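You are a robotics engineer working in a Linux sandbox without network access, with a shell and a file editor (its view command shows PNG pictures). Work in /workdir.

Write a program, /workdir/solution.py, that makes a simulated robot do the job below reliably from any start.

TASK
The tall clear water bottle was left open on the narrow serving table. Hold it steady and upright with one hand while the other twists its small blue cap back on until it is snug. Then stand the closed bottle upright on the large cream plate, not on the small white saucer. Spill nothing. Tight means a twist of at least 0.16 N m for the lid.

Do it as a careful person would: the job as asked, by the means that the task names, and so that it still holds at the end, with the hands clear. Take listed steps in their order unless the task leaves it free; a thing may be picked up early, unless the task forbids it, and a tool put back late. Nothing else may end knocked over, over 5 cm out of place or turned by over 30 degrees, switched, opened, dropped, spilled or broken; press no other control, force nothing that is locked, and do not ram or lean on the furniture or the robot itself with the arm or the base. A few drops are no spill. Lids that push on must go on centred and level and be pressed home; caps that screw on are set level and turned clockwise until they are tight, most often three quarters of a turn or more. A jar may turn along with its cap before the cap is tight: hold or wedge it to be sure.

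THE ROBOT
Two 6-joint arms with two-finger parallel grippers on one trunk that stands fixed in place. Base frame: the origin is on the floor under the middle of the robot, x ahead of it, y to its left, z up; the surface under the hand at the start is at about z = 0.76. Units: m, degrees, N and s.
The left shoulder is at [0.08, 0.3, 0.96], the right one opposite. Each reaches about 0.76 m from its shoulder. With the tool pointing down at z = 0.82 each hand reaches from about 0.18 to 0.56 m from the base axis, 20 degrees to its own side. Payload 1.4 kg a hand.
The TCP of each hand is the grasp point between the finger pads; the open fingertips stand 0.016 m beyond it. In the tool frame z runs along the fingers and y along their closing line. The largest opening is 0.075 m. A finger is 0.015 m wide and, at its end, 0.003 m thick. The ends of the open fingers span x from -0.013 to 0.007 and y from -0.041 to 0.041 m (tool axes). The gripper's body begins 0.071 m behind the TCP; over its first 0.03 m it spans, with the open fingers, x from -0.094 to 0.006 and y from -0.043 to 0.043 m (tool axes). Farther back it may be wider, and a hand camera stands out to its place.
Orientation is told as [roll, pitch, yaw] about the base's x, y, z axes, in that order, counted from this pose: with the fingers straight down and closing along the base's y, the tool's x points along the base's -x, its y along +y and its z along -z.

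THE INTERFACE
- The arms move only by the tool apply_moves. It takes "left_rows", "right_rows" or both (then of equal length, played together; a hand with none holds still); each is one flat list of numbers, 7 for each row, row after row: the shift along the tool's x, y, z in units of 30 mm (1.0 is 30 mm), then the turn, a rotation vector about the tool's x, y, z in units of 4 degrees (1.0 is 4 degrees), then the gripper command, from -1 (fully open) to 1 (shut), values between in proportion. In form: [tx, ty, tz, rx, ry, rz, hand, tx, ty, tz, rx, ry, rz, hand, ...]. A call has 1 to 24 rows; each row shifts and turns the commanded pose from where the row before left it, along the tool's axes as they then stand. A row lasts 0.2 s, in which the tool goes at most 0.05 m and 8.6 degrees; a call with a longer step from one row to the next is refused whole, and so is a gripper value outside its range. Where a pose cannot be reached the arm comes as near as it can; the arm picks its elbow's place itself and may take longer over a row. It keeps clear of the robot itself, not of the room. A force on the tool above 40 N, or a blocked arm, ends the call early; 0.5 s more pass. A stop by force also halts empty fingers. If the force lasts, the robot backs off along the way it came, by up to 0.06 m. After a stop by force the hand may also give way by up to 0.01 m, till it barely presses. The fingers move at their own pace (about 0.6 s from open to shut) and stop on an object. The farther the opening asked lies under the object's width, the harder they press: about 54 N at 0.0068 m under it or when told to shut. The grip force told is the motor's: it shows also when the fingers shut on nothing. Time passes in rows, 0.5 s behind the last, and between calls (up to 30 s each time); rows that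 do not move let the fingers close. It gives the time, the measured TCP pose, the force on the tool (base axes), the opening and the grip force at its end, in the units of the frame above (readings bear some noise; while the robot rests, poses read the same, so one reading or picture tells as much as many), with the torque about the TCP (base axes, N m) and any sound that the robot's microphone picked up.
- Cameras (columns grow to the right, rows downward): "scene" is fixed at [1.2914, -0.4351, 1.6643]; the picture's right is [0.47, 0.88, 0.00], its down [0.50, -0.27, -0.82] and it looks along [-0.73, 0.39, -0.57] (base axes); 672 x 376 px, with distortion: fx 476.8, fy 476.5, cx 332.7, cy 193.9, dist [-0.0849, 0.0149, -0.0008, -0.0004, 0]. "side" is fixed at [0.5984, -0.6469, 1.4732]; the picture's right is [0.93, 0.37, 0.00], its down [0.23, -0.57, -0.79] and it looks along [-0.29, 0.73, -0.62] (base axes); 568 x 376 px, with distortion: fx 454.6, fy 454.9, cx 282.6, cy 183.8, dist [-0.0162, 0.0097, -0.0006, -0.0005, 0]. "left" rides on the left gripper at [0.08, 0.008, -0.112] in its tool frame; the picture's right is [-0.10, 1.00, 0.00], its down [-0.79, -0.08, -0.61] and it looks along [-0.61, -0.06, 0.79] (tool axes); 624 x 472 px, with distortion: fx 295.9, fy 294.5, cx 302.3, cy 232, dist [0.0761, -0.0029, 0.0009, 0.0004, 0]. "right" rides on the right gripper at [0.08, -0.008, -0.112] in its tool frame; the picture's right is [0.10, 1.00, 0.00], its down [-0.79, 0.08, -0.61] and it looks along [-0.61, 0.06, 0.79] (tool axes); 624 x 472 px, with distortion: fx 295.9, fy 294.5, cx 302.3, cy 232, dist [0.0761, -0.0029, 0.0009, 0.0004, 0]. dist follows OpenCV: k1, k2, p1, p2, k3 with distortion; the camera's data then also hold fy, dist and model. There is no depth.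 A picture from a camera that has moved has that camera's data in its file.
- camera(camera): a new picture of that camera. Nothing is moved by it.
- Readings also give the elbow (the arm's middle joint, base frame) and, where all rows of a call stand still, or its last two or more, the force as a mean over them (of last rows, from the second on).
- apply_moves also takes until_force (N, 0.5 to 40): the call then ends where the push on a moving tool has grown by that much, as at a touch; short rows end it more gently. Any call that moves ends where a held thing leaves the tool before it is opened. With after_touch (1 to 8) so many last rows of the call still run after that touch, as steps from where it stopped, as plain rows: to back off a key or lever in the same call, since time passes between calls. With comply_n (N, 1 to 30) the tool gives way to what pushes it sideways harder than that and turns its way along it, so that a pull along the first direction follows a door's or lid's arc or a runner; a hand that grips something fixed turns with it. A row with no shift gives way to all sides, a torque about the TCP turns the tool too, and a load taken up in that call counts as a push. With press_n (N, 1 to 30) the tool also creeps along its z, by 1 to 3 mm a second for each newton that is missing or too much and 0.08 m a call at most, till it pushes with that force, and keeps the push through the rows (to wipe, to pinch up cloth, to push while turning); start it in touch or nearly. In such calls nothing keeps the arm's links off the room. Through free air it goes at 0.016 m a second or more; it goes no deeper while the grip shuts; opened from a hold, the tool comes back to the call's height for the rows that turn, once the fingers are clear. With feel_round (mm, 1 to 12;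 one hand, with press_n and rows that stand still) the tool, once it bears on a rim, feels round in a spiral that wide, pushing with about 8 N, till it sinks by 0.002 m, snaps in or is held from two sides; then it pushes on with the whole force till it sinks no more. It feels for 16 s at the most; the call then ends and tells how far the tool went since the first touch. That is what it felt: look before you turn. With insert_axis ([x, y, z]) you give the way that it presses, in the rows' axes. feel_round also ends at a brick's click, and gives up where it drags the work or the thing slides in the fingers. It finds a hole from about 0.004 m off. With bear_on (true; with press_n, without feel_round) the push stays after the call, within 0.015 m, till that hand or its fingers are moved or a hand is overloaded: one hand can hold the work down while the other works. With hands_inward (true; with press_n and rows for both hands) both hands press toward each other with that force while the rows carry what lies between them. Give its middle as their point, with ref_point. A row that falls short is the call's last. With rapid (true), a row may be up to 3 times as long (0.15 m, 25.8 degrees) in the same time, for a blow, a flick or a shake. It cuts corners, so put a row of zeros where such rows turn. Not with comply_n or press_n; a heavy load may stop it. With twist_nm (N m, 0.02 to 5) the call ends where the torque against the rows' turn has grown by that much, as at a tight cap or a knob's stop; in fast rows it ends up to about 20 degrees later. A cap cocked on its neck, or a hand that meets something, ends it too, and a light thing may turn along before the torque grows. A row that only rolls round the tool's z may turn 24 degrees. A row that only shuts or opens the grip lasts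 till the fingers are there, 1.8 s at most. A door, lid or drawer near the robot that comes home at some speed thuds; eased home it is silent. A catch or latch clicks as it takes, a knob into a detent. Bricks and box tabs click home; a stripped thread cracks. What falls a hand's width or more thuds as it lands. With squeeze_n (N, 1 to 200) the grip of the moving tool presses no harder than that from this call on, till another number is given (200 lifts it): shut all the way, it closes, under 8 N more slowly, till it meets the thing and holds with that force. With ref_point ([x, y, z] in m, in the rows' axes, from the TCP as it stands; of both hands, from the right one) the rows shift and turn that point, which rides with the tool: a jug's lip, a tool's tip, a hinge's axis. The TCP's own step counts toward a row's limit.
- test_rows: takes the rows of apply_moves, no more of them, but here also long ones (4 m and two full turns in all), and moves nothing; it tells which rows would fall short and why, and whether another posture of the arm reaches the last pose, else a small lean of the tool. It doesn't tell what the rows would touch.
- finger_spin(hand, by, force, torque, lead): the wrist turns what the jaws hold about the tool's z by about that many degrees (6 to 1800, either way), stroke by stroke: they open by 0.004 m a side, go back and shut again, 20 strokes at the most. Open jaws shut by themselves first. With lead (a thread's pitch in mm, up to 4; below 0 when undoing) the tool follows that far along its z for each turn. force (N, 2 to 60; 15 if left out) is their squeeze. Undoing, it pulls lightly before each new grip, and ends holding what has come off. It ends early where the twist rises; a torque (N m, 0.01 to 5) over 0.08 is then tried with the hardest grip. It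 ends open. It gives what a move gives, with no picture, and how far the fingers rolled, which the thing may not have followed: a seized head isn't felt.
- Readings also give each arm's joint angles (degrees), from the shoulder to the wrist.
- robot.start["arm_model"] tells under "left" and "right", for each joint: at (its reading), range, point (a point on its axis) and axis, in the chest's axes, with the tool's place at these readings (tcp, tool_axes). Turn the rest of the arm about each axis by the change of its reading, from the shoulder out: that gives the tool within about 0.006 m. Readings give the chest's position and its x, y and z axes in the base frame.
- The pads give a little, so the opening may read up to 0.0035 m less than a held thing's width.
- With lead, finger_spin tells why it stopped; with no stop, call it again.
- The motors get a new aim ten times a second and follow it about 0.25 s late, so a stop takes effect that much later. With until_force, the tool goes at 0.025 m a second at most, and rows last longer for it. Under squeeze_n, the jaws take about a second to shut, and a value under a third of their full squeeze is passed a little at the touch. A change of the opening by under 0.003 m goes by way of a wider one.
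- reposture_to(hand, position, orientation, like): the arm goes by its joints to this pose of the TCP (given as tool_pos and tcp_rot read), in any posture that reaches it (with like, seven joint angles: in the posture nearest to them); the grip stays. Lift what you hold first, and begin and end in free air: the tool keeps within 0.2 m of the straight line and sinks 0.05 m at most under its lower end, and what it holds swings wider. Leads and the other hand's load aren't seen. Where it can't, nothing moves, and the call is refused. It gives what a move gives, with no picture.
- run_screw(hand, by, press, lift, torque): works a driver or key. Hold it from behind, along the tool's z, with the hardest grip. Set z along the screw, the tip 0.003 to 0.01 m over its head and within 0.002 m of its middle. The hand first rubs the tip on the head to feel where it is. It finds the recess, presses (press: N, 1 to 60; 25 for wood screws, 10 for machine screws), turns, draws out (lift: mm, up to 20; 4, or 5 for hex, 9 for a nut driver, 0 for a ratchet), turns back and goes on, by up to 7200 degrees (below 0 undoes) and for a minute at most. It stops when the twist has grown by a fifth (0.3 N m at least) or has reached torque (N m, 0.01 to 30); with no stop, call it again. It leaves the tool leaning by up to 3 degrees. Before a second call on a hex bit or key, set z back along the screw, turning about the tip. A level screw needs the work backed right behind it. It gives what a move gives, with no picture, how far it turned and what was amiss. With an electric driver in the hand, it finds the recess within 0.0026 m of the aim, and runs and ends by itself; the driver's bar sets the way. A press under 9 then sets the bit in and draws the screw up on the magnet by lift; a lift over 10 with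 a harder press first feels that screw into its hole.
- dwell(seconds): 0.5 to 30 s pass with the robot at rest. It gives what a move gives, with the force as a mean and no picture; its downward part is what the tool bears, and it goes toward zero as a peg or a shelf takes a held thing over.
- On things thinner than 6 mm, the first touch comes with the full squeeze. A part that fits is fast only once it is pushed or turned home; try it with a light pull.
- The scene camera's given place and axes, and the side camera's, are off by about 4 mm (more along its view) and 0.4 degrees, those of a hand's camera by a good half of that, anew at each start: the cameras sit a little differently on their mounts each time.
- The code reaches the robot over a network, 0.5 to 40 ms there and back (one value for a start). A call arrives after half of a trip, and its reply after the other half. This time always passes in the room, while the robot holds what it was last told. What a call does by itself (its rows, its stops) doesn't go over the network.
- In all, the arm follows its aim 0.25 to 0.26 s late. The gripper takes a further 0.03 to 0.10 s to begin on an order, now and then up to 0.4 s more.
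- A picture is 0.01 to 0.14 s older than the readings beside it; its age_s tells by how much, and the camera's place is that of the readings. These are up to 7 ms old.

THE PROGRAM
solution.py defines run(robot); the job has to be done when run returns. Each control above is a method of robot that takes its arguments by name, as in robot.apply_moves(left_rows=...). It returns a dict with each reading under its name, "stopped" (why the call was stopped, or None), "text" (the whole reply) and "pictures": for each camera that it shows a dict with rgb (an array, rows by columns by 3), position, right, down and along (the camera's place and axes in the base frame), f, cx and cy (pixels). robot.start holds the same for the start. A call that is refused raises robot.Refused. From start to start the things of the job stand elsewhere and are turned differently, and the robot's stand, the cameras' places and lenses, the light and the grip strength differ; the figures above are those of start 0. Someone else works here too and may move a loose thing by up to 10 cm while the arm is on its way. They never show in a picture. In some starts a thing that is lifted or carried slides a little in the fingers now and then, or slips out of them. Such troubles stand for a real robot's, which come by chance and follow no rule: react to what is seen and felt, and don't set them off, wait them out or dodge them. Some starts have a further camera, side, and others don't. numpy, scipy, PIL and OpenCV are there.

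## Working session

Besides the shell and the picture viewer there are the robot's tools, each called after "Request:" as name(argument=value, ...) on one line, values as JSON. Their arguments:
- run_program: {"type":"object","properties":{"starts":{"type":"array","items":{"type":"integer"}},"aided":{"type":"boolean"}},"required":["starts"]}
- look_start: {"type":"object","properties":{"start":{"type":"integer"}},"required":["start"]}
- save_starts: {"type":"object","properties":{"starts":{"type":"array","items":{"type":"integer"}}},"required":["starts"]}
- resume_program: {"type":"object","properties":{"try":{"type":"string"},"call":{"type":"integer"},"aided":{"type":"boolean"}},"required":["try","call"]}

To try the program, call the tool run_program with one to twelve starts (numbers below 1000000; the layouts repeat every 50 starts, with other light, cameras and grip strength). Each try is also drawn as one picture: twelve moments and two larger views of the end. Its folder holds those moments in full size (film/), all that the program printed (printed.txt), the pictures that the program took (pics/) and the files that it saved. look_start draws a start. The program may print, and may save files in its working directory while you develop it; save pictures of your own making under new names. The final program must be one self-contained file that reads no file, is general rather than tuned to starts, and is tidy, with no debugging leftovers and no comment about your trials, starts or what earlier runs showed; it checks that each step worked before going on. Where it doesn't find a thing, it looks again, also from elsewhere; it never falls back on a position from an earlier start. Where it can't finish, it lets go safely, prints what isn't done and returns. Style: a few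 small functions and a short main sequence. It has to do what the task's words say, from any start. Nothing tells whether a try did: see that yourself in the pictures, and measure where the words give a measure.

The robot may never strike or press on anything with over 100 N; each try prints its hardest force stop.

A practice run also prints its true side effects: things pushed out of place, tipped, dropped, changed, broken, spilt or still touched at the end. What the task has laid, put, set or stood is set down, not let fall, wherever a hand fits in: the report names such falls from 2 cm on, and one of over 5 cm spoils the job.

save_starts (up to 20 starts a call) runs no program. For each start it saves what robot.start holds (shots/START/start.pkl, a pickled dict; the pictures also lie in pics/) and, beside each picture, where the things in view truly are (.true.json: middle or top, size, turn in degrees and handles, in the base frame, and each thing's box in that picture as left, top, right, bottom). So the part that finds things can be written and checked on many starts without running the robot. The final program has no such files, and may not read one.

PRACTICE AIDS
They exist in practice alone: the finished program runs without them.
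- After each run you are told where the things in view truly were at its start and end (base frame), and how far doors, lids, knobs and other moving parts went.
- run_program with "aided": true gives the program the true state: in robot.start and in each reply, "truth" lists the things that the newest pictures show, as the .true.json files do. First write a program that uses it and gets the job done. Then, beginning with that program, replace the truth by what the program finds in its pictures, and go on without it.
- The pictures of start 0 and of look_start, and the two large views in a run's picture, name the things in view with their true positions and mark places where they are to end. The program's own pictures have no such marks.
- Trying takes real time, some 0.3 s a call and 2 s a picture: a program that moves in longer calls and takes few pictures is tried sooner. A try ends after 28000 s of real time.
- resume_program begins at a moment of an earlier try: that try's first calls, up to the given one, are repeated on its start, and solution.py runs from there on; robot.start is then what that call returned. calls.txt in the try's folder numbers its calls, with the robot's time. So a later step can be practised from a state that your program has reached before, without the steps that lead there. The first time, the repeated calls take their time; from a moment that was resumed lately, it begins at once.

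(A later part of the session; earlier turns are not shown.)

```bash
cd /workdir; sed -n 520,1051p solution.py
```

```text
    arm.move(at_height(foot - 1.15 * STAND_OFF * heading(yaw), TABLE + GRIP_HEIGHT + 0.04), facing(yaw, GRIP_PITCH + 5))
    pose, score = fit(arm.look(), bottle_close, np.r_[foot, 0, 0], 0.05, 0.05, 0.045, 7, count=5000)
    close_in(arm, pose, score, yaw)
    arm.missed_grips = 0
    return foot


def close_in(arm, pose, score, yaw):
    """Close in on the seen bottle along a heading, steering by the hand's camera, and grip it."""
    for back in (0.085, 0.055, 0.055, 0.055):
        if score < 0.5:
            break
        arm.reach(*side_grip(pose, yaw, back), speed=0.08)
        before, (pose, score) = pose, fit(arm.look(), bottle_close, pose, 0.015, 0.02, 0.015, 4)
        if back < 0.06 and score >= 0.5 and abs((pose - before)[:3] @ heading(yaw + 90)) < 0.002:
            arm.reach(*side_grip(pose, yaw, 0.03), speed=0.05)
            arm.reach(*side_grip(pose, yaw, 0), speed=0.05)
            arm.fingers(1, squeeze_n=40)
            arm.first_height = arm.grip_height = arm.pos[2] - TABLE
            if holds_bottle(arm):
                return
            break
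    let_go(arm)
    raise Trouble("the bottle was not gripped")


def let_go(arm):
    """Stand the bottle if it hangs, open the hand and draw it back."""
    if arm.load:
        set_down(arm)
    arm.fingers(-1)
    arm.move(arm.aim - 0.075 * heading(yaw_of(arm.aim_rot)) + 0.005 * UP, arm.aim_rot, speed=0.06)


def watch_grip(arm):
    """See by its label whether the bottle has slid down in the fingers, and note how high it is held now."""
    if arm.gap < 0.057:
        return
    axis, slid = arm.rot @ facing(0, GRIP_PITCH)[2], arm.grip_height - arm.first_height
    label = arm.pos - 0.005 * arm.rot[:, 2] + (LABEL_TOP - GRIP_HEIGHT - 0.026 - min(slid, 0.02)) * axis
    pose, score = fit(arm.look(), bottle_held, np.r_[label, axis[:2] / axis[2]], 0.006, 0.014, 0.03, 8, count=1500)
    seen = (arm.pos - pose[:3]) @ axis_of(pose) + LABEL_TOP - GRIP_HEIGHT
    if score > 0.55 and seen > slid + 0.008:
        arm.grip_height = arm.first_height + seen


def carry(arm, spot, onto_plate=False):
    """Bring the held bottle to hang low over a spot, in short steps, watching the grip after each."""
    yaw = side_yaw(arm, spot, 0.075)
    if yaw is None:
        raise Trouble("the place for the bottle is out of reach")
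    rot, weight, stop = turn((yaw - yaw_of(arm.goal_rot)) * UP) @ arm.goal_rot, BOTTLE_WEIGHT, None
    for _ in range(40):
        height, gap = TABLE + arm.grip_height + (0.04 if onto_plate else 0.025), arm.gap
        length, degrees, along = arm.arc(at_height(arm.goal, height), arm.goal_rot, at_height(spot, height), rot)
        hanging = arm.load and arm.goal[2] > height - 0.001
        if hanging and length < 0.001:
            return
        share = 1 / np.ceil(max(length / 0.045, degrees / 12)) if hanging else 0
        stop = arm.bear([along(0), along(share)] if stop else [along(share)], weight)
        over_plate = onto_plate and apart(arm.pos, spot) < 0.14
        if arm.pos[2] > height + 0.022 or arm.gap < gap - 0.004:
            catch_slip(arm, *along(share / 2), on_rim=over_plate and apart(arm.pos, spot) > 0.04)
        elif not stop:
            weight = np.clip(weight + 40 * (height - 0.005 - arm.pos[2]), 3.8, 5.8)
            watch_grip(arm)
            if arm.grip_height > arm.first_height + 0.03 and not over_plate and can_regrip(arm, arm.goal):
                arm.slips += 1
                raise Trouble("the bottle has slid down in the hand")
    raise Trouble("the bottle did not get to its place")


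def spot_on_plate(arm, plate):
    """The place nearest to the plate's middle at which the arm can stand the bottle."""
    spots = [plate] + [plate + radius * heading(yaw) for radius in (0.012, 0.025) for yaw in range(0, 360, 45)]
    return best_spot(spots, lambda spot: apart(spot, plate), lambda spot: side_yaw(arm, spot, 0.075) is not None)


def can_regrip(arm, place):
    return arm.slips < 6 and side_yaw(arm, place, STAND_OFF) is not None


def catch_slip(arm, pos, rot, on_rim):
    """The bottle has slid down and stands near a pose. Give it up for a new grip, unless it is safer to keep hold."""
    arm.slips += 1
    if arm.gap < 0.018:
        arm.bear([(arm.pos + 0.02 * UP, arm.rot)], 0)
    else:
        unload(arm, at_height(pos, arm.pos[2] - 0.005), rot)
    arm.grip_height = arm.pos[2] - TABLE
    if arm.gap < 0.018 or (not on_rim and can_regrip(arm, pos)):
        raise Trouble("the bottle slipped in the hand")


def unload(arm, pos, rot):
    """Go down to a pose, and lower still until the bottle stands and no longer pulls the hand down."""
    for _ in range(4):
        if not arm.bear([(pos, rot)], 0) and arm.pos[2] > pos[2]:
            return
        pos = at_height(pos, min(pos[2], arm.pos[2] - 0.005))


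def set_down(arm, level=TABLE):
    """Stand the bottle on what is under it."""
    unload(arm, at_height(arm.goal, level + arm.grip_height - 0.003), arm.goal_rot)
    arm.grip_height = arm.pos[2] - level


# ---------------------------------------------------------------- the cap

PINCH, FINGERTIP = np.array([-0.002, 0, 0.008]), np.array([0.007, 0, 0.016])
SEAT_DEPTH, RING_DEPTH, OVER_BOTTLE, TIGHT = 0.0065, 0.014, 0.27, 0.42


def steepest(arm, point, flattest=42):
    """The steepest pitch at which the hand reaches a point."""
    return next((pitch for pitch in range(90, flattest, -4) if arm.reaches(point, facing(arm.bearing(point), pitch), 2)), flattest)


def pinch(foot, rot, clearance):
    """Where the tool is when its pads are beside a cap and its tips so far above the cap's lower rim."""
    return at_height(foot - rot @ PINCH, foot[2] + clearance - (rot @ FINGERTIP)[2])


def holds_cap(arm):
    return arm.grip > 0 and 0.028 < arm.gap < 0.036


def find_cap(arm, guess, window):
    """The foot of the lying cap. As it lies level on the table, it also tells how the arm misreads height and slant."""
    pose, score = fit(arm.look(), cap_lying, np.r_[guess, 0, 0], window, window, min(window, 0.04), 6, int(1500 + 70000 * window))
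    if score < 0.62:
        raise Trouble("the cap is not where it was seen")
    arm.table, arm.slant = pose[2], pose[3:] @ heading(arm.bearing(pose))[:2]
    return pose[:3]


def point_at_cap(arm, foot, distance, bottle):
    """Point the hand at the cap from a distance, at the steepest pitch that also serves over the bottle."""
    yaw, beyond = arm.bearing(foot), bottle + 0.015 * heading(arm.bearing(bottle))
    points = foot + 0.015 * (UP + heading(yaw)), foot + 0.06 * UP, at_height(beyond, foot[2] + OVER_BOTTLE - 0.003)
    arm.pitch = min(steepest(arm, point) for point in points)
    rot = facing(yaw, arm.pitch)
    arm.move(foot - distance * rot[:, 2], rot)


def seek_cap(arm, place, bottle):
    """Look for the cap at its place, then short of it and beyond it. Returns its foot."""
    arm.fingers(-1)
    for ahead in (0, -0.08, 0.06):
        guess = place + ahead * heading(arm.bearing(place))
        point_at_cap(arm, guess, 0.14, bottle)
        with suppress(Trouble):
            return find_cap(arm, guess, 0.08)
    raise Trouble("the cap is not found near its place")


def take_cap(arm, foot, bottle):
    """Come down on the cap, steering by the hand's camera; pinch it with the tips on the table and lift it."""
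    point_at_cap(arm, foot, 0.08, bottle)
    foot, rot = find_cap(arm, foot, 0.04), arm.goal_rot
    for clearance in (0.027, 0.016, 0.016, 0.016):
        arm.reach(pinch(foot, rot, clearance), speed=0.1)
        before, foot = foot, find_cap(arm, foot, 0.02)
        if clearance < 0.02 and np.linalg.norm(foot - before) < 0.005:
            break
    arm.reach(pinch(foot, rot, 0.003), speed=0.04)
    arm.fingers(-0.05)
    arm.glide(arm.aim - 0.013 * rot[2, 2] ** 2 * UP, arm.aim_rot, speed=0.02)
    arm.picked_at = arm.aim, arm.aim_rot
    arm.fingers(1, squeeze_n=35)
    arm.move(arm.goal + 0.04 * UP, speed=0.06)
    if not holds_cap(arm):
        raise Trouble("the cap was not gripped")


def put_cap_back(arm):
    """Lay the held cap down where it was picked up."""
    pos, rot = arm.picked_at
    arm.move(at_height(arm.aim, arm.table + OVER_BOTTLE), arm.aim_rot, speed=0.08)
    arm.move(at_height(pos, arm.table + OVER_BOTTLE), rot)
    arm.reach(pos + 0.04 * UP)
    arm.move(pos, speed=0.03)
    arm.fingers(-1)


def find_cap_in_hand(arm, view):
    """The middle of the held cap's lower rim, in the tool's axes."""
    guess = arm.pos - pinch(np.zeros(3), arm.rot, 0.004)
    pose, score = fit(view, cap_held, np.r_[guess, 0, 0], 0.004, 0.006, 0.007)
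    if score < 0.4 or not holds_cap(arm):
        raise Trouble("the cap slipped in the hand")
    return arm.rot.T @ (pose[:3] - arm.pos)


def find_mouth(view, thing, guess, sideways, up):
    pose, score = fit(view, thing, np.r_[guess, 0, 0], sideways, sideways, up, count=int(600 + 100000 * sideways))
    if score < 0.5:
        raise Trouble("the bottle's neck is not where it should be")
    return pose[:3]


def find_neck(arm, bottle):
    """Hold the cap high over the bottle, at one place after another, until the neck is in view. Returns the mouth."""
    rot, guess = facing(yaw := arm.bearing(bottle), arm.pitch), at_height(bottle, arm.table + BOTTLE_HEIGHT)
    for shift in [0] + [0.035 * heading(yaw + angle) for angle in (0, -90, 90, 180)]:
        arm.move(at_height(bottle - rot @ PINCH + shift, arm.table + OVER_BOTTLE), rot)
        pose, score = fit(arm.look(), neck_open, np.r_[guess, 0, 0], 0.04, 0.04, 0.016, count=5000)
        if score > 0.55:
            return pose[:3]
    raise Trouble("the bottle's neck is not found")


def hover(arm, mouth):
    """Bring the cap down to just over the mouth. Returns where it is held and the pose to command for landing."""
    held = find_cap_in_hand(arm, arm.look())
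    for height, window in ((0.028, 0.012), (0.014, 0.006)):
        arm.reach(mouth - arm.goal_rot @ held + height * UP, speed=0.06)
        view = arm.look()
        held, mouth = find_cap_in_hand(arm, view), find_mouth(view, neck_open, mouth, window, 0.7 * window)
    return held, arm.aim + mouth - arm.pos - arm.rot @ held


def land(arm, aim, rim):
    """Come down at a place until the cap is borne, always from the same side so that friction errs alike.
    Returns the height to aim at the next time."""
    top, stalls = aim + 0.012 * UP, 0
    corners = [arm.aim, at_height(arm.aim, top[2]), top + 0.01 * heading(arm.bearing(aim) + 135), top, aim]
    arm.play([(pos, arm.aim_rot) for a, b in zip(corners, corners[1:]) for pos in np.linspace(a, b, 4)[1:]])
    for _ in range(11):
        height = arm.pos[2]
        arm.glide(arm.aim - 0.004 * UP, arm.aim_rot, speed=0.025)
        stalls = stalls + 1 if height - arm.pos[2] < 0.0015 else 0
        if arm.pos[2] < rim - 2 * SEAT_DEPTH:
            break
        if stalls >= (1 if arm.pos[2] < rim + 0.002 else 2):  # above the known rim, a single stall may be friction
            return arm.aim[2] + 0.004 * (stalls + 1)
    raise Trouble("the cap was lowered and met nothing")


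def next_offset(misses):
    """Given the seen offsets (ahead, aside) from the mouth at which the cap stayed on the rim, the likeliest one to fit."""
    grid = np.mgrid[-4:4.1:0.25, -3:3.1:0.25].reshape(2, -1).T / 1000

    def fits(offsets):
        return np.exp(-(np.linalg.norm(grid[:, None] - offsets, axis=2) / 0.0011) ** 4)

    odds = (4 + (((grid - [0.0007, 0]) / [0.0012, 0.0007]) ** 2).sum(1)) ** -3 * np.prod(1 - 0.9 * fits(misses), axis=1)
    return grid[np.argmax(fits(grid) @ odds)]


def seat_cap(arm, mouth):
    """Set the cap down on the mouth again and again, mending its place, until it sinks in. Returns the mouth."""
    held, aim = hover(arm, mouth)
    axes = turn(yaw_of(arm.goal_rot) * UP)[:, :2]
    aim, rim, misses = aim + axes @ [0.002, 0.001] + 0.004 * UP, 0, []
    while len(misses) < 12 and holds_cap(arm):
        height = land(arm, aim, rim)
        cap = arm.pos + arm.rot @ held
        if arm.pos[2] < rim - 0.004:
            return find_mouth(arm.look(), neck_capped, cap + SEAT_DEPTH * UP, 0.004, 0.004)
        pose, score = fit(arm.look(), cap_on_rim, np.r_[cap, 0, 0], 0.004, 0.006, 0.007, 9, count=1500)
        if score < 0.45:
            raise Trouble("the cap is not seen on the mouth")
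        held, rim = arm.rot.T @ (pose[:3] - arm.pos), arm.pos[2]
        misses.append(np.degrees(pose[3:]) / 1000 @ axes[:2] - [RING_DEPTH * arm.slant, 0])
        aim = at_height(aim + axes @ np.clip(next_offset(misses) - misses[-1], -0.007, 0.007), height)
    raise Trouble("the cap did not go onto the neck")


def on_cap(mouth, rot):
    """Where the tool pinches the seated cap: deep, but less so for a flat hand, which lies close over the other one."""
    return pinch(mouth, rot, -0.01 * rot[2, 2] ** 2)


def stroke_ends(arm, mouth, pitch, other_yaw):
    """The headings from and to which the hand can turn the cap, with the elbow well bent and clear of the other hand."""
    ends, least, most = [], other_yaw + min(60, 2 * (90 - pitch)), other_yaw + 115
    for step in (5, -5):
        yaw = middle = arm.bearing(mouth)
        while abs(yaw - middle) < 70 and (yaw < most if step > 0 else yaw > least) and arm.reaches(
                on_cap(mouth - 0.003 * UP, rot := facing(yaw + step, pitch)), rot, [3, 3, 8, 3, 3, 3]):
            yaw += step
        ends.append(yaw)
    return ends


def swing(arm, centre, degrees, sink=0.0, **options):
    """Turn the hand about the upright line through a point."""
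    shares = np.linspace(0, 1, int(abs(degrees) / 6.5) + 2)[1:]
    return arm.play([(centre + turn(s * degrees * UP) @ (arm.aim - centre) - s * sink * UP, turn(s * degrees * UP) @ arm.aim_rot)
                     for s in shares], **options)


def stroke(arm, mouth, end):
    """Turn the held cap clockwise up to a heading and let go of it. Returns the angle and the twist that stopped it."""
    begin = yaw_of(arm.rot)
    resisted = swing(arm, mouth, min(end - yaw_of(arm.aim_rot), 0), 0.002, twist_nm=0.22)
    for _ in range(12 if resisted else 0):
        if arm.moment[2] < TIGHT and yaw_of(arm.aim_rot) > end - 5:
            swing(arm, mouth, -2)
    result = begin - yaw_of(arm.rot), arm.moment[2] if resisted else 0.0
    arm.glide(arm.pos, arm.rot)
    arm.fingers(-0.4)
    return result


def regrip(arm, mouth, yaw, pitch):
    """Turn the open hand back to a heading, above the other hand; centre it on the cap and pinch. Returns the mouth."""
    arm.glide(pinch(mouth, rot := facing(yaw_of(arm.rot), pitch), 0.004), rot, speed=0.06)
    swing(arm, mouth, yaw - yaw_of(rot))
    rot = facing(yaw, pitch)
    for window in (0.018, 0.014, 0.008, 0.008):
        mouth = find_mouth(arm.look(), neck_capped, mouth, window, window)
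        if np.linalg.norm(on_cap(mouth, rot) - arm.pos) < 0.002:
            break
        arm.reach(on_cap(mouth, rot), rot, speed=0.04)
    arm.fingers(1, squeeze_n=35)
    if not holds_cap(arm):
        raise Trouble("the cap was not gripped again")
    return arm.pos - on_cap(np.zeros(3), arm.rot)


# ---------------------------------------------------------------- the job

class Job:
    """The steps of the job, and what is known of its state."""

    def __init__(self, robot):
        self.robot, self.left, self.right = robot, Arm(robot, "left"), Arm(robot, "right")
        self.cap = self.plate = self.spots = self.mouth = self.stood = None
        self.turned, self.placings, self.cap_tried, self.tight, self.done = 0.0, 0, False, False, False

    def next_step(self):
        if self.stood is not None:
            return self.check_plate
        if not holds_bottle(self.left):
            return self.hold_bottle
        if self.tight:
            return self.stand_on_plate
        if self.mouth is not None:
            return self.tighten_cap
        return self.put_cap_on if holds_cap(self.right) else self.fetch_cap

    def work_spot(self, bottle, allowed=lambda spot: True):
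        """The place for the bottle at which the right hand turns best and still has room to pick up the cap."""
        left, right = self.left, self.right

        def room(spot):
            return (spot - right.base) @ heading(right.bearing(self.cap) + 90)

        def cost(spot):
            return (max(apart(spot, right.base), 0.36) + 0.1 * abs(apart(spot, left.base) - 0.5)
                    + 3 * max(0.14 - room(spot), 0) + 0.04 * (spot is not bottle))

        handy = [spot for spot in self.spots if 0.37 < apart(spot, left.base) < 0.64]
        return best_spot(handy + [bottle], cost, lambda spot: room(spot) > 0.1 and allowed(spot)
                         and (spot is bottle or side_yaw(left, spot, STAND_OFF) is not None))

    def look_round(self):
        """Find the things that the job still needs. Returns the bottle's place."""
        arms = [self.right, self.left]
        for arm in arms:
            park(arm)
        if self.mouth is not None or holds_cap(self.right):
            bottle, self.plate = survey(arms, [bottle_from_afar, plate_lying])
        else:
            bottle, self.cap, self.plate = survey(arms, [bottle_from_afar, cap_lying, plate_lying])
            self.spots = table_spots(bottle, self.cap, self.plate)
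        return bottle

    def hold_bottle(self):
        """Get the bottle into the left hand; the right hand first passes it along if it stands out of reach."""
        left, right = self.left, self.right
        if left.grip > 0:
            bottle = at_height(left.goal, TABLE)
            if self.tight and apart(bottle, self.plate) < 0.04:
                return self.release()
            let_go(left)
        else:
            bottle = self.look_round()
        if side_yaw(left, bottle, STAND_OFF) is None and not holds_cap(right):
            spot = self.work_spot(bottle, lambda spot: spot is not bottle and side_yaw(right, spot, 0.075) is not None)
            bottle = take_bottle(right, bottle)
            try:
                carry(right, spot + at_height(right.goal - bottle, 0))
            finally:
                let_go(right)
            park(right)
            bottle = spot
        take_bottle(left, bottle)

    def fetch_cap(self):
        """Bring the bottle to where it is out of the right hand's way and pick up the cap."""
        left, right, bottle = self.left, self.right, at_height(self.left.goal, TABLE)
        if self.cap_tried:
            self.cap, self.cap_tried = survey([right], [cap_lying])[0], False
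        spot = self.work_spot(bottle)
        if apart(spot, bottle) > 0.015:
            carry(left, spot)
            return set_down(left)
        self.cap_tried = True
        foot = seek_cap(right, self.cap, bottle)
        if apart(foot, self.cap) > 0.04:
            self.cap, self.cap_tried = at_height(foot, TABLE), False
            return park(right)
        take_cap(right, foot, bottle)

    def put_cap_on(self):
        """Lift the cap straight up, bring it across to the bottle and seat it."""
        right = self.right
        above = at_height(right.aim, right.table + OVER_BOTTLE)
        right.move(above, facing(right.bearing(above), min(right.pitch, steepest(right, above, 26))))
        self.mouth, self.turned = seat_cap(right, find_neck(right, self.left.pos)), 0.0

    def tighten_cap(self):
        """Turn the seated cap stroke by stroke until the wrist feels that it is tight."""
        right, left_yaw = self.right, yaw_of(self.left.rot)
        ends = {pitch: stroke_ends(right, self.mouth, pitch, left_yaw) for pitch in range(90, 41, -6)}
        pitch = max(ends, key=lambda pitch: min(ends[pitch][0] - ends[pitch][1], 110) * (90 + pitch))
        if holds_cap(right):
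            self.turned += stroke(right, self.mouth, stroke_ends(right, self.mouth, right.pitch, left_yaw)[1])[0]
        else:
            rot = facing(right.bearing(self.mouth), pitch)
            right.reach(pinch(self.mouth, rot, 0.04), rot)
            self.mouth = find_mouth(view := right.look(), neck_capped, self.mouth, 0.02, 0.015)
            if cap_side(view, self.mouth) < 0:
                self.mouth = None
                raise Trouble("the cap has come off the neck")
        while self.turned < 720:
            self.mouth = regrip(right, self.mouth, ends[pitch][0], pitch)
            angle, twist = stroke(right, self.mouth, ends[pitch][1])
            self.turned += max(angle, 10)
            if twist >= TIGHT and self.turned > 170:
                print(f"The cap is tight after {self.turned:.0f} degrees, with {twist:.2f} N m at the wrist.")
                self.tight = True
                return park(right)
        raise Trouble("the cap does not get tight")

    def follow_plate(self):
        """Look past the arms with the fixed cameras and mend the plate's place. Tells whether it is seen."""
        views = fixed_views(self.robot)
        for view in views:
            view.ignore(np.r_[self.left.skeleton(), self.right.skeleton()], 0.04)
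        plate = locate(views, plate_lying, self.plate, hidden=0.5)
        if plate is not None:
            self.plate = plate if apart(plate, self.plate) > 0.04 else (plate + self.plate) / 2
        return plate is not None

    def stand_on_plate(self):
        """Carry the bottle until it is seen to hang over the middle of the plate, and set it down."""
        left = self.left
        for _ in range(4):
            self.follow_plate()
            spot = spot_on_plate(left, self.plate)
            if apart(left.goal, spot) < 0.015:
                break
            carry(left, spot, onto_plate=True)
        set_down(left, PLATE_FLOOR)
        self.release()

    def release(self):
        """Let go of the bottle on the plate and see that it stays standing; take it again if it is far from the middle."""
        left = self.left
        height = PLATE_FLOOR + left.first_height
        foot = at_height(left.pos, height - GRIP_HEIGHT)
        let_go(left)
        left.move(at_height(left.goal, height + 0.01))
        pose, score = fit(left.look(), bottle_close, np.r_[foot, 0, 0], 0.025, 0.025, 0.025, 7, count=4000)
        if score < 0.5:
            raise Trouble("the bottle is not seen standing on the plate")
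        self.stood, self.placings = at_height(pose, TABLE), self.placings + 1
        if self.placings < 3 and apart(pose, spot_on_plate(left, self.plate)) > 0.025:
            close_in(left, pose, score, yaw_of(left.goal_rot))
            self.stood = None

    def check_plate(self):
        """With the hands clear, see that the plate is still under the bottle."""
        park(self.left)
        if not self.follow_plate():
            self.plate = survey([self.left], [plate_lying])[0]
        bottle, self.stood = self.stood, None
        if apart(bottle, self.plate) > 0.06:
            raise Trouble("the plate is not under the bottle")
        self.done = True

    def back_off(self):
        """After a step has failed, put down what hangs in the hands and bring the right hand clear."""
        left, right = self.left, self.right
        if left.load:
            let_go(left)
            park(left)
        if self.mouth is not None and not self.tight:
            right.fingers(-0.4)
        if holds_cap(right):
            put_cap_back(right)
            self.cap_tried = False
        park(right)

    def leave(self):
        """Let go of whatever is still held and bring both hands clear."""
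        if self.left.grip > 0:
            let_go(self.left)
        park(self.left)
        if holds_cap(self.right):
            attempt(lambda: put_cap_back(self.right))
        park(self.right)


def attempt(step):
    """Run a step and tell whether it worked."""
    try:
        step()
    except Exception as trouble:
        print("Trouble:", trouble)
        return False
    return True


def run(robot):
    job, troubles = Job(robot), 0
    for _ in range(60):
        if not attempt(job.next_step()):
            troubles += 1
            attempt(job.back_off)
        if job.done or troubles == 16:
            break
    attempt(job.leave)
    if job.done:
        print("Done: the closed bottle stands on the plate.")
    else:
        print("Not done: standing the bottle on the plate" + ("." if job.tight else ", and tightening its cap."))
```

Request:
run_program(starts=[7000,7001,7002,7003,7004,7005,7006,7007,7008,7009,7010,7011])

```text
start 7000: the program ran to its end; ended at 244 s after 209 calls; force stops 0; side effects: none; picture: runs/084_start7000/film.png
truly, at the start (base frame, m): water bottle middle [0.449, -0.039, 0.866], turned -11.0 degrees; side plate middle [0.448, 0.275, 0.77], turned -150.0 degrees; lid middle [0.48, -0.221, 0.766], turned -90.0 degrees; cloth napkin middle [0.823, -0.251, 0.768]
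truly, at the end (base frame, m): water bottle middle [0.449, 0.274, 0.873], turned 57.0 degrees; side plate middle [0.448, 0.275, 0.77], turned -150.0 degrees; lid middle [0.449, 0.274, 0.976], turned 93.0 degrees
The cap is tight after 271 degrees, with 0.58 N m at the wrist.
Done: the closed bottle stands on the plate.

start 7001: the program ran to its end; ended at 299 s after 257 calls; force stops 0; side effects: none; picture: runs/084_start7001/film.png
truly, at the start (base frame, m): water bottle middle [0.442, -0.275, 0.866], turned 6.0 degrees; side plate middle [0.414, 0.141, 0.77], turned 5.0 degrees; lid middle [0.438, -0.34, 0.766], turned -90.0 degrees
truly, at the end (base frame, m): water bottle middle [0.416, 0.146, 0.873], turned 55.0 degrees; side plate middle [0.414, 0.141, 0.77], turned 5.0 degrees; lid middle [0.416, 0.146, 0.976], turned 86.0 degrees
The cap is tight after 276 degrees, with 0.58 N m at the wrist.
Done: the closed bottle stands on the plate.

start 7002: the program ran to its end; ended at 282 s after 236 calls; force stops 0; side effects: none; picture: runs/084_start7002/film.png
truly, at the start (base frame, m): water bottle middle [0.504, -0.282, 0.866], turned 118.0 degrees; side plate middle [0.582, 0.335, 0.77], turned 47.0 degrees; lid middle [0.63, -0.293, 0.766], turned -90.0 degrees
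truly, at the end (base frame, m): water bottle middle [0.592, 0.328, 0.873], turned 167.0 degrees; side plate middle [0.582, 0.335, 0.77], turned 47.0 degrees; lid middle [0.592, 0.328, 0.976], turned 66.0 degrees
The cap is tight after 267 degrees, with 0.42 N m at the wrist.
Done: the closed bottle stands on the plate.

start 7003: the program ran to its end; ended at 291 s after 241 calls; force stops 0; side effects: none; picture: runs/084_start7003/film.png
truly, at the start (base frame, m): water bottle middle [0.526, -0.334, 0.866], turned -32.0 degrees; side plate middle [0.442, 0.163, 0.77], turned 81.0 degrees; lid middle [0.48, -0.46, 0.766], turned -90.0 degrees
truly, at the end (base frame, m): water bottle middle [0.463, 0.16, 0.873], turned 75.0 degrees; side plate middle [0.442, 0.163, 0.77], turned 81.0 degrees; lid middle [0.463, 0.16, 0.976], turned 102.0 degrees
The cap is tight after 275 degrees, with 0.50 N m at the wrist.
Done: the closed bottle stands on the plate.

start 7004: the program ran to its end; ended at 252 s after 209 calls; force stops 0; side effects: none; picture: runs/084_start7004/film.png
truly, at the start (base frame, m): water bottle middle [0.545, -0.158, 0.866], turned -19.0 degrees; side plate middle [0.447, 0.268, 0.77], turned -80.0 degrees; lid middle [0.53, -0.246, 0.766], turned -90.0 degrees
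truly, at the end (base frame, m): water bottle middle [0.45, 0.273, 0.873], turned 39.0 degrees; side plate middle [0.447, 0.268, 0.77], turned -80.0 degrees; lid middle [0.45, 0.273, 0.976], turned 74.0 degrees
The cap is tight after 271 degrees, with 0.55 N m at the wrist.
Done: the closed bottle stands on the plate.

start 7005: the program ran to its end; ended at 242 s after 200 calls; force stops 0; side effects: none; picture: runs/084_start7005/film.png
truly, at the start (base frame, m): water bottle middle [0.349, -0.174, 0.866], turned -25.0 degrees; side plate middle [0.471, 0.247, 0.77], turned -7.0 degrees; lid middle [0.409, -0.29, 0.766], turned -90.0 degrees
truly, at the end (base frame, m): water bottle middle [0.47, 0.247, 0.873], turned 42.0 degrees; side plate middle [0.471, 0.247, 0.77], turned -7.0 degrees; lid middle [0.47, 0.247, 0.976], turned 94.0 degrees
The cap is tight after 271 degrees, with 0.56 N m at the wrist.
Done: the closed bottle stands on the plate.

start 7006: the program ran to its end; ended at 251 s after 209 calls; force stops 0; side effects: none; picture: runs/084_start7006/film.png
truly, at the start (base frame, m): water bottle middle [0.504, -0.232, 0.866], turned -104.0 degrees; side plate middle [0.603, 0.249, 0.77], turned 142.0 degrees; lid middle [0.63, -0.267, 0.766], turned -90.0 degrees
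truly, at the end (base frame, m): water bottle middle [0.598, 0.241, 0.873], turned -56.0 degrees; side plate middle [0.603, 0.249, 0.77], turned 142.0 degrees; lid middle [0.598, 0.241, 0.976], turned 51.0 degrees
The cap is tight after 271 degrees, with 0.45 N m at the wrist.
Done: the closed bottle stands on the plate.

start 7007: the program ran to its end; ended at 252 s after 202 calls; force stops 0; side effects: none; picture: runs/084_start7007/film.png
truly, at the start (base frame, m): water bottle middle [0.351, -0.138, 0.866], turned -115.0 degrees; side plate middle [0.511, 0.396, 0.77], turned 1.0 degrees; lid middle [0.48, -0.284, 0.766], turned -90.0 degrees; cloth napkin middle [0.823, -0.251, 0.768]
truly, at the end (base frame, m): water bottle middle [0.517, 0.39, 0.873], turned -42.0 degrees; side plate middle [0.511, 0.396, 0.77], turned 1.0 degrees; lid middle [0.517, 0.39, 0.976], turned 110.0 degrees
The cap is tight after 275 degrees, with 0.57 N m at the wrist.
Done: the closed bottle stands on the plate.

start 7008: the program ran to its end; ended at 311 s after 283 calls; force stops 0; side effects: none; picture: runs/084_start7008/film.png
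truly, at the start (base frame, m): water bottle middle [0.487, -0.011, 0.866], turned 119.0 degrees; side plate middle [0.412, 0.409, 0.77], turned -75.0 degrees; lid middle [0.48, -0.195, 0.766], turned -90.0 degrees; cloth napkin middle [0.823, -0.251, 0.768]
truly, at the end (base frame, m): water bottle middle [0.418, 0.403, 0.873], turned -150.0 degrees; side plate middle [0.412, 0.409, 0.77], turned -75.0 degrees; lid middle [0.418, 0.403, 0.976], turned 111.0 degrees
The cap is tight after 271 degrees, with 0.52 N m at the wrist.
Trouble: the bottle slipped in the hand
Done: the closed bottle stands on the plate.

start 7009: the program ran to its end; ended at 225 s after 179 calls; force stops 0; side effects: none; picture: runs/084_start7009/film.png
truly, at the start (base frame, m): water bottle middle [0.435, -0.035, 0.866], turned -164.0 degrees; side plate middle [0.533, 0.281, 0.77], turned 113.0 degrees; lid middle [0.53, -0.243, 0.766], turned -90.0 degrees
truly, at the end (base frame, m): water bottle middle [0.547, 0.269, 0.873], turned -132.0 degrees; side plate middle [0.533, 0.281, 0.77], turned 113.0 degrees; lid middle [0.547, 0.269, 0.976], turned 57.0 degrees
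The cap is tight after 273 degrees, with 0.47 N m at the wrist.
Done: the closed bottle stands on the plate.

start 7010: the program ran to its end; ended at 253 s after 199 calls; force stops 0; side effects: none; picture: runs/084_start7010/film.png
truly, at the start (base frame, m): water bottle middle [0.425, -0.112, 0.866], turned 140.0 degrees; side plate middle [0.531, 0.149, 0.77], turned -124.0 degrees; lid middle [0.52, -0.34, 0.766], turned -90.0 degrees; cloth napkin middle [0.823, -0.251, 0.768]
truly, at the end (base frame, m): water bottle middle [0.535, 0.15, 0.873], turned 178.0 degrees; side plate middle [0.531, 0.149, 0.77], turned -124.0 degrees; lid middle [0.535, 0.15, 0.976], turned 31.0 degrees
The cap is tight after 313 degrees, with 0.53 N m at the wrist.
Trouble: the bottle slipped in the hand
Done: the closed bottle stands on the plate.

start 7011: the program ran to its end; ended at 286 s after 232 calls; force stops 0; side effects: none; picture: runs/084_start7011/film.png
truly, at the start (base frame, m): water bottle middle [0.51, -0.323, 0.866], turned -159.0 degrees; side plate middle [0.524, 0.272, 0.77], turned 148.0 degrees; lid middle [0.601, -0.39, 0.766], turned -90.0 degrees
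truly, at the end (base frame, m): water bottle middle [0.528, 0.267, 0.873], turned -110.0 degrees; side plate middle [0.524, 0.272, 0.77], turned 148.0 degrees; lid middle [0.528, 0.267, 0.976], turned 70.0 degrees
The cap is tight after 275 degrees, with 0.43 N m at the wrist.
Done: the closed bottle stands on the plate.
```

View /workdir/runs/084_start7010/film.png

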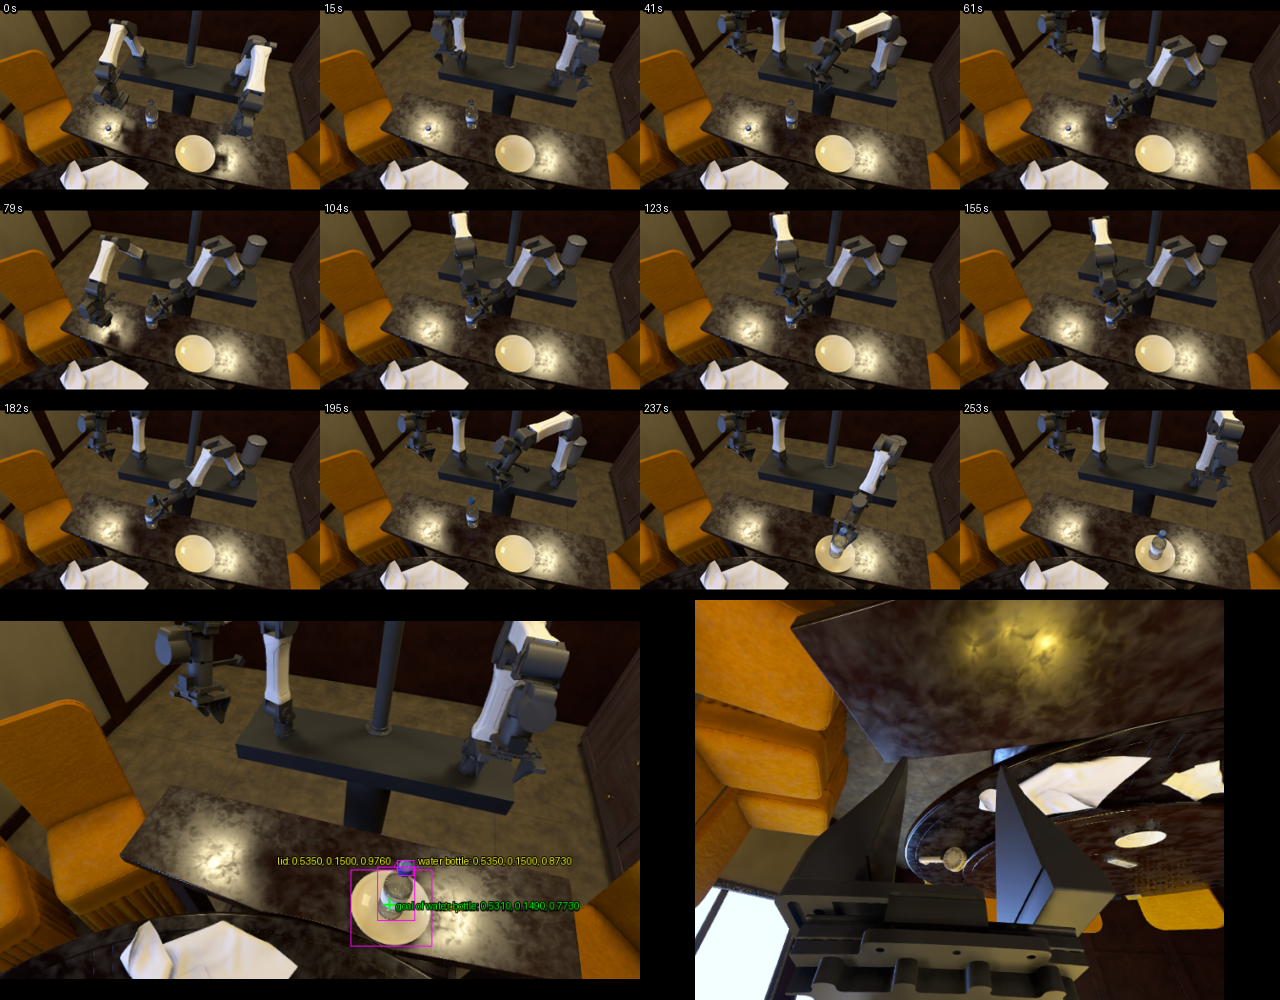

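```bash
cd /workdir/runs/084_start7010; ls; cat printed.txt; wc calls.txt
```

```text
calls.txt
film
film.png
pics
printed.txt
solution.py
The cap is tight after 313 degrees, with 0.53 N m at the wrist.
Trouble: the bottle slipped in the hand
Done: the closed bottle stands on the plate.
 199  796 4311 calls.txt
```

Request:
run_program(starts=[7012,7013,7014,7015,7016,7017,7018,7019,7020,7021,7022,7023])

```text
start 7012: the program ran to its end; ended at 333 s after 271 calls; force stops 0; side effects: none; picture: runs/085_start7012/film.png
truly, at the start (base frame, m): water bottle middle [0.46, -0.382, 0.866], turned 78.0 degrees; side plate middle [0.538, 0.247, 0.77], turned 93.0 degrees; lid middle [0.48, -0.466, 0.766], turned -90.0 degrees
truly, at the end (base frame, m): water bottle middle [0.569, 0.232, 0.873], turned 123.0 degrees; side plate middle [0.538, 0.247, 0.77], turned 93.0 degrees; lid middle [0.569, 0.232, 0.976], turned 68.0 degrees
The cap is tight after 273 degrees, with 0.56 N m at the wrist.
Trouble: the bottle slipped in the hand
Done: the closed bottle stands on the plate.

start 7013: the program ran to its end; ended at 310 s after 255 calls; force stops 0; side effects: none; picture: runs/085_start7013/film.png
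truly, at the start (base frame, m): water bottle middle [0.29, 0.161, 0.866], turned 62.0 degrees; side plate middle [0.041, 0.595, 0.77], turned -178.0 degrees; lid middle [0.52, 0.088, 0.766], turned -45.0 degrees; cloth napkin middle [0.724, 0.369, 0.768]; paper tissue middle [0.498, 0.655, 0.763]
truly, at the end (base frame, m): water bottle middle [0.051, 0.591, 0.873], turned -130.0 degrees; side plate middle [0.041, 0.595, 0.77], turned -178.0 degrees; lid middle [0.051, 0.591, 0.976], turned -108.0 degrees
The cap is tight after 275 degrees, with 0.60 N m at the wrist.
Done: the closed bottle stands on the plate.

start 7014: the program ran to its end; ended at 208 s after 169 calls; force stops 0; side effects: none; picture: runs/085_start7014/film.png
truly, at the start (base frame, m): water bottle middle [0.401, -0.205, 0.866], turned -147.0 degrees; side plate middle [0.495, 0.259, 0.77], turned 47.0 degrees; lid middle [0.48, -0.345, 0.766], turned -90.0 degrees
truly, at the end (base frame, m): water bottle middle [0.501, 0.254, 0.873], turned -95.0 degrees; side plate middle [0.495, 0.259, 0.77], turned 47.0 degrees; lid middle [0.501, 0.254, 0.976], turned 80.0 degrees
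The cap is tight after 269 degrees, with 0.65 N m at the wrist.
Done: the closed bottle stands on the plate.

start 7015: the program ran to its end; ended at 259 s after 226 calls; force stops 0; side effects: none; picture: runs/085_start7015/film.png
truly, at the start (base frame, m): water bottle middle [0.502, -0.116, 0.866], turned -45.0 degrees; side plate middle [0.446, 0.283, 0.77], turned -88.0 degrees; lid middle [0.53, -0.349, 0.766], turned -90.0 degrees
truly, at the end (base frame, m): water bottle middle [0.447, 0.279, 0.873], turned 39.0 degrees; side plate middle [0.446, 0.283, 0.77], turned -88.0 degrees; lid middle [0.447, 0.279, 0.976], turned 119.0 degrees
The cap is tight after 266 degrees, with 0.42 N m at the wrist.
Trouble: the bottle slipped in the hand
Done: the closed bottle stands on the plate.

start 7016: the program ran to its end; ended at 278 s after 228 calls; force stops 0; side effects: none; picture: runs/085_start7016/film.png
truly, at the start (base frame, m): water bottle middle [0.409, -0.434, 0.866], turned -38.0 degrees; side plate middle [0.55, 0.225, 0.77], turned -83.0 degrees; lid middle [0.53, -0.494, 0.766], turned -90.0 degrees
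truly, at the end (base frame, m): water bottle middle [0.552, 0.227, 0.873], turned 41.0 degrees; side plate middle [0.55, 0.225, 0.77], turned -83.0 degrees; lid middle [0.552, 0.227, 0.976], turned 80.0 degrees
The cap is tight after 273 degrees, with 0.54 N m at the wrist.
Done: the closed bottle stands on the plate.

start 7017: the program ran to its end; ended at 278 s after 245 calls; force stops 0; side effects: none; picture: runs/085_start7017/film.png
truly, at the start (base frame, m): water bottle middle [0.486, -0.031, 0.866], turned 135.0 degrees; side plate middle [0.571, 0.304, 0.77], turned -169.0 degrees; lid middle [0.58, -0.201, 0.766], turned -90.0 degrees
truly, at the end (base frame, m): water bottle middle [0.569, 0.294, 0.873], turned 165.0 degrees; side plate middle [0.571, 0.304, 0.77], turned -169.0 degrees; lid middle [0.569, 0.294, 0.976], turned 50.0 degrees
The cap is tight after 272 degrees, with 0.48 N m at the wrist.
Trouble: the bottle slipped in the hand
Done: the closed bottle stands on the plate.

start 7018: the program ran to its end; ended at 304 s after 256 calls; force stops 0; side effects: none; picture: runs/085_start7018/film.png
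truly, at the start (base frame, m): water bottle middle [0.532, -0.336, 0.866], turned 174.0 degrees; side plate middle [0.576, 0.184, 0.77], turned 154.0 degrees; lid middle [0.48, -0.483, 0.766], turned -90.0 degrees
truly, at the end (base frame, m): water bottle middle [0.58, 0.185, 0.873], turned -128.0 degrees; side plate middle [0.576, 0.184, 0.77], turned 154.0 degrees; lid middle [0.58, 0.185, 0.976], turned 77.0 degrees
The cap is tight after 272 degrees, with 0.58 N m at the wrist.
Done: the closed bottle stands on the plate.

start 7019: the program ran to its end; ended at 207 s after 165 calls; force stops 0; side effects: none; picture: runs/085_start7019/film.png
truly, at the start (base frame, m): water bottle middle [0.377, -0.164, 0.866], turned -88.0 degrees; side plate middle [0.471, 0.284, 0.77], turned 33.0 degrees; lid middle [0.48, -0.3, 0.766], turned -90.0 degrees; cloth napkin middle [0.823, -0.301, 0.768]
truly, at the end (base frame, m): water bottle middle [0.465, 0.276, 0.873], turned -21.0 degrees; side plate middle [0.471, 0.284, 0.77], turned 33.0 degrees; lid middle [0.465, 0.276, 0.976], turned 89.0 degrees
The cap is tight after 272 degrees, with 0.49 N m at the wrist.
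Done: the closed bottle stands on the plate.

start 7020: the program ran to its end; ended at 201 s after 165 calls; force stops 0; side effects: none; picture: runs/085_start7020/film.png
truly, at the start (base frame, m): water bottle middle [0.404, -0.115, 0.866], turned -135.0 degrees; side plate middle [0.526, 0.293, 0.77], turned -79.0 degrees; lid middle [0.48, -0.251, 0.766], turned -90.0 degrees; cloth napkin middle [0.823, -0.251, 0.768]
truly, at the end (base frame, m): water bottle middle [0.532, 0.287, 0.873], turned -76.0 degrees; side plate middle [0.526, 0.293, 0.77], turned -79.0 degrees; lid middle [0.532, 0.287, 0.976], turned 78.0 degrees
The cap is tight after 274 degrees, with 0.46 N m at the wrist.
Done: the closed bottle stands on the plate.

start 7021: the program ran to its end; ended at 304 s after 261 calls; force stops 0; side effects: none; picture: runs/085_start7021/film.png
truly, at the start (base frame, m): water bottle middle [0.505, -0.244, 0.866], turned -79.0 degrees; side plate middle [0.669, 0.359, 0.77], turned 48.0 degrees; lid middle [0.63, -0.28, 0.766], turned -90.0 degrees
truly, at the end (base frame, m): water bottle middle [0.669, 0.353, 0.873], turned -11.0 degrees; side plate middle [0.669, 0.359, 0.77], turned 48.0 degrees; lid middle [0.669, 0.353, 0.976], turned 73.0 degrees
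The cap is tight after 269 degrees, with 0.47 N m at the wrist.
Done: the closed bottle stands on the plate.

start 7022: the program ran to its end; ended at 247 s after 219 calls; force stops 0; side effects: none; picture: runs/085_start7022/film.png
truly, at the start (base frame, m): water bottle middle [0.51, 0.033, 0.866], turned -123.0 degrees; side plate middle [0.495, 0.46, 0.77], turned -11.0 degrees; lid middle [0.48, -0.155, 0.766], turned -90.0 degrees
truly, at the end (base frame, m): water bottle middle [0.494, 0.461, 0.873], turned -79.0 degrees; side plate middle [0.495, 0.46, 0.77], turned -11.0 degrees; lid middle [0.494, 0.461, 0.976], turned 61.0 degrees
The cap is tight after 269 degrees, with 0.43 N m at the wrist.
Done: the closed bottle stands on the plate.

start 7023: the program ran to its end; ended at 390 s after 301 calls; force stops 0; side effects: none; picture: runs/085_start7023/film.png
truly, at the start (base frame, m): water bottle middle [0.449, -0.122, 0.866], turned 168.0 degrees; side plate middle [0.491, 0.292, 0.77], turned 6.0 degrees; lid middle [0.541, -0.34, 0.766], turned -90.0 degrees; cloth napkin middle [0.823, -0.251, 0.768]
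truly, at the end (base frame, m): water bottle middle [0.487, 0.289, 0.873], turned -143.0 degrees; side plate middle [0.491, 0.292, 0.77], turned 6.0 degrees; lid middle [0.487, 0.289, 0.976], turned 80.0 degrees
Trouble: the right hand did not get to its place
Trouble: the right hand did not get to its place
Trouble: the right hand did not get to its place
Trouble: the right hand did not get to its place
Trouble: the right hand did not get to its place
Trouble: the right hand did not get to its place
Trouble: the right hand did not get to its place
The cap is tight after 282 degrees, with 0.50 N m at the wrist.
Done: the closed bottle stands on the plate.
```

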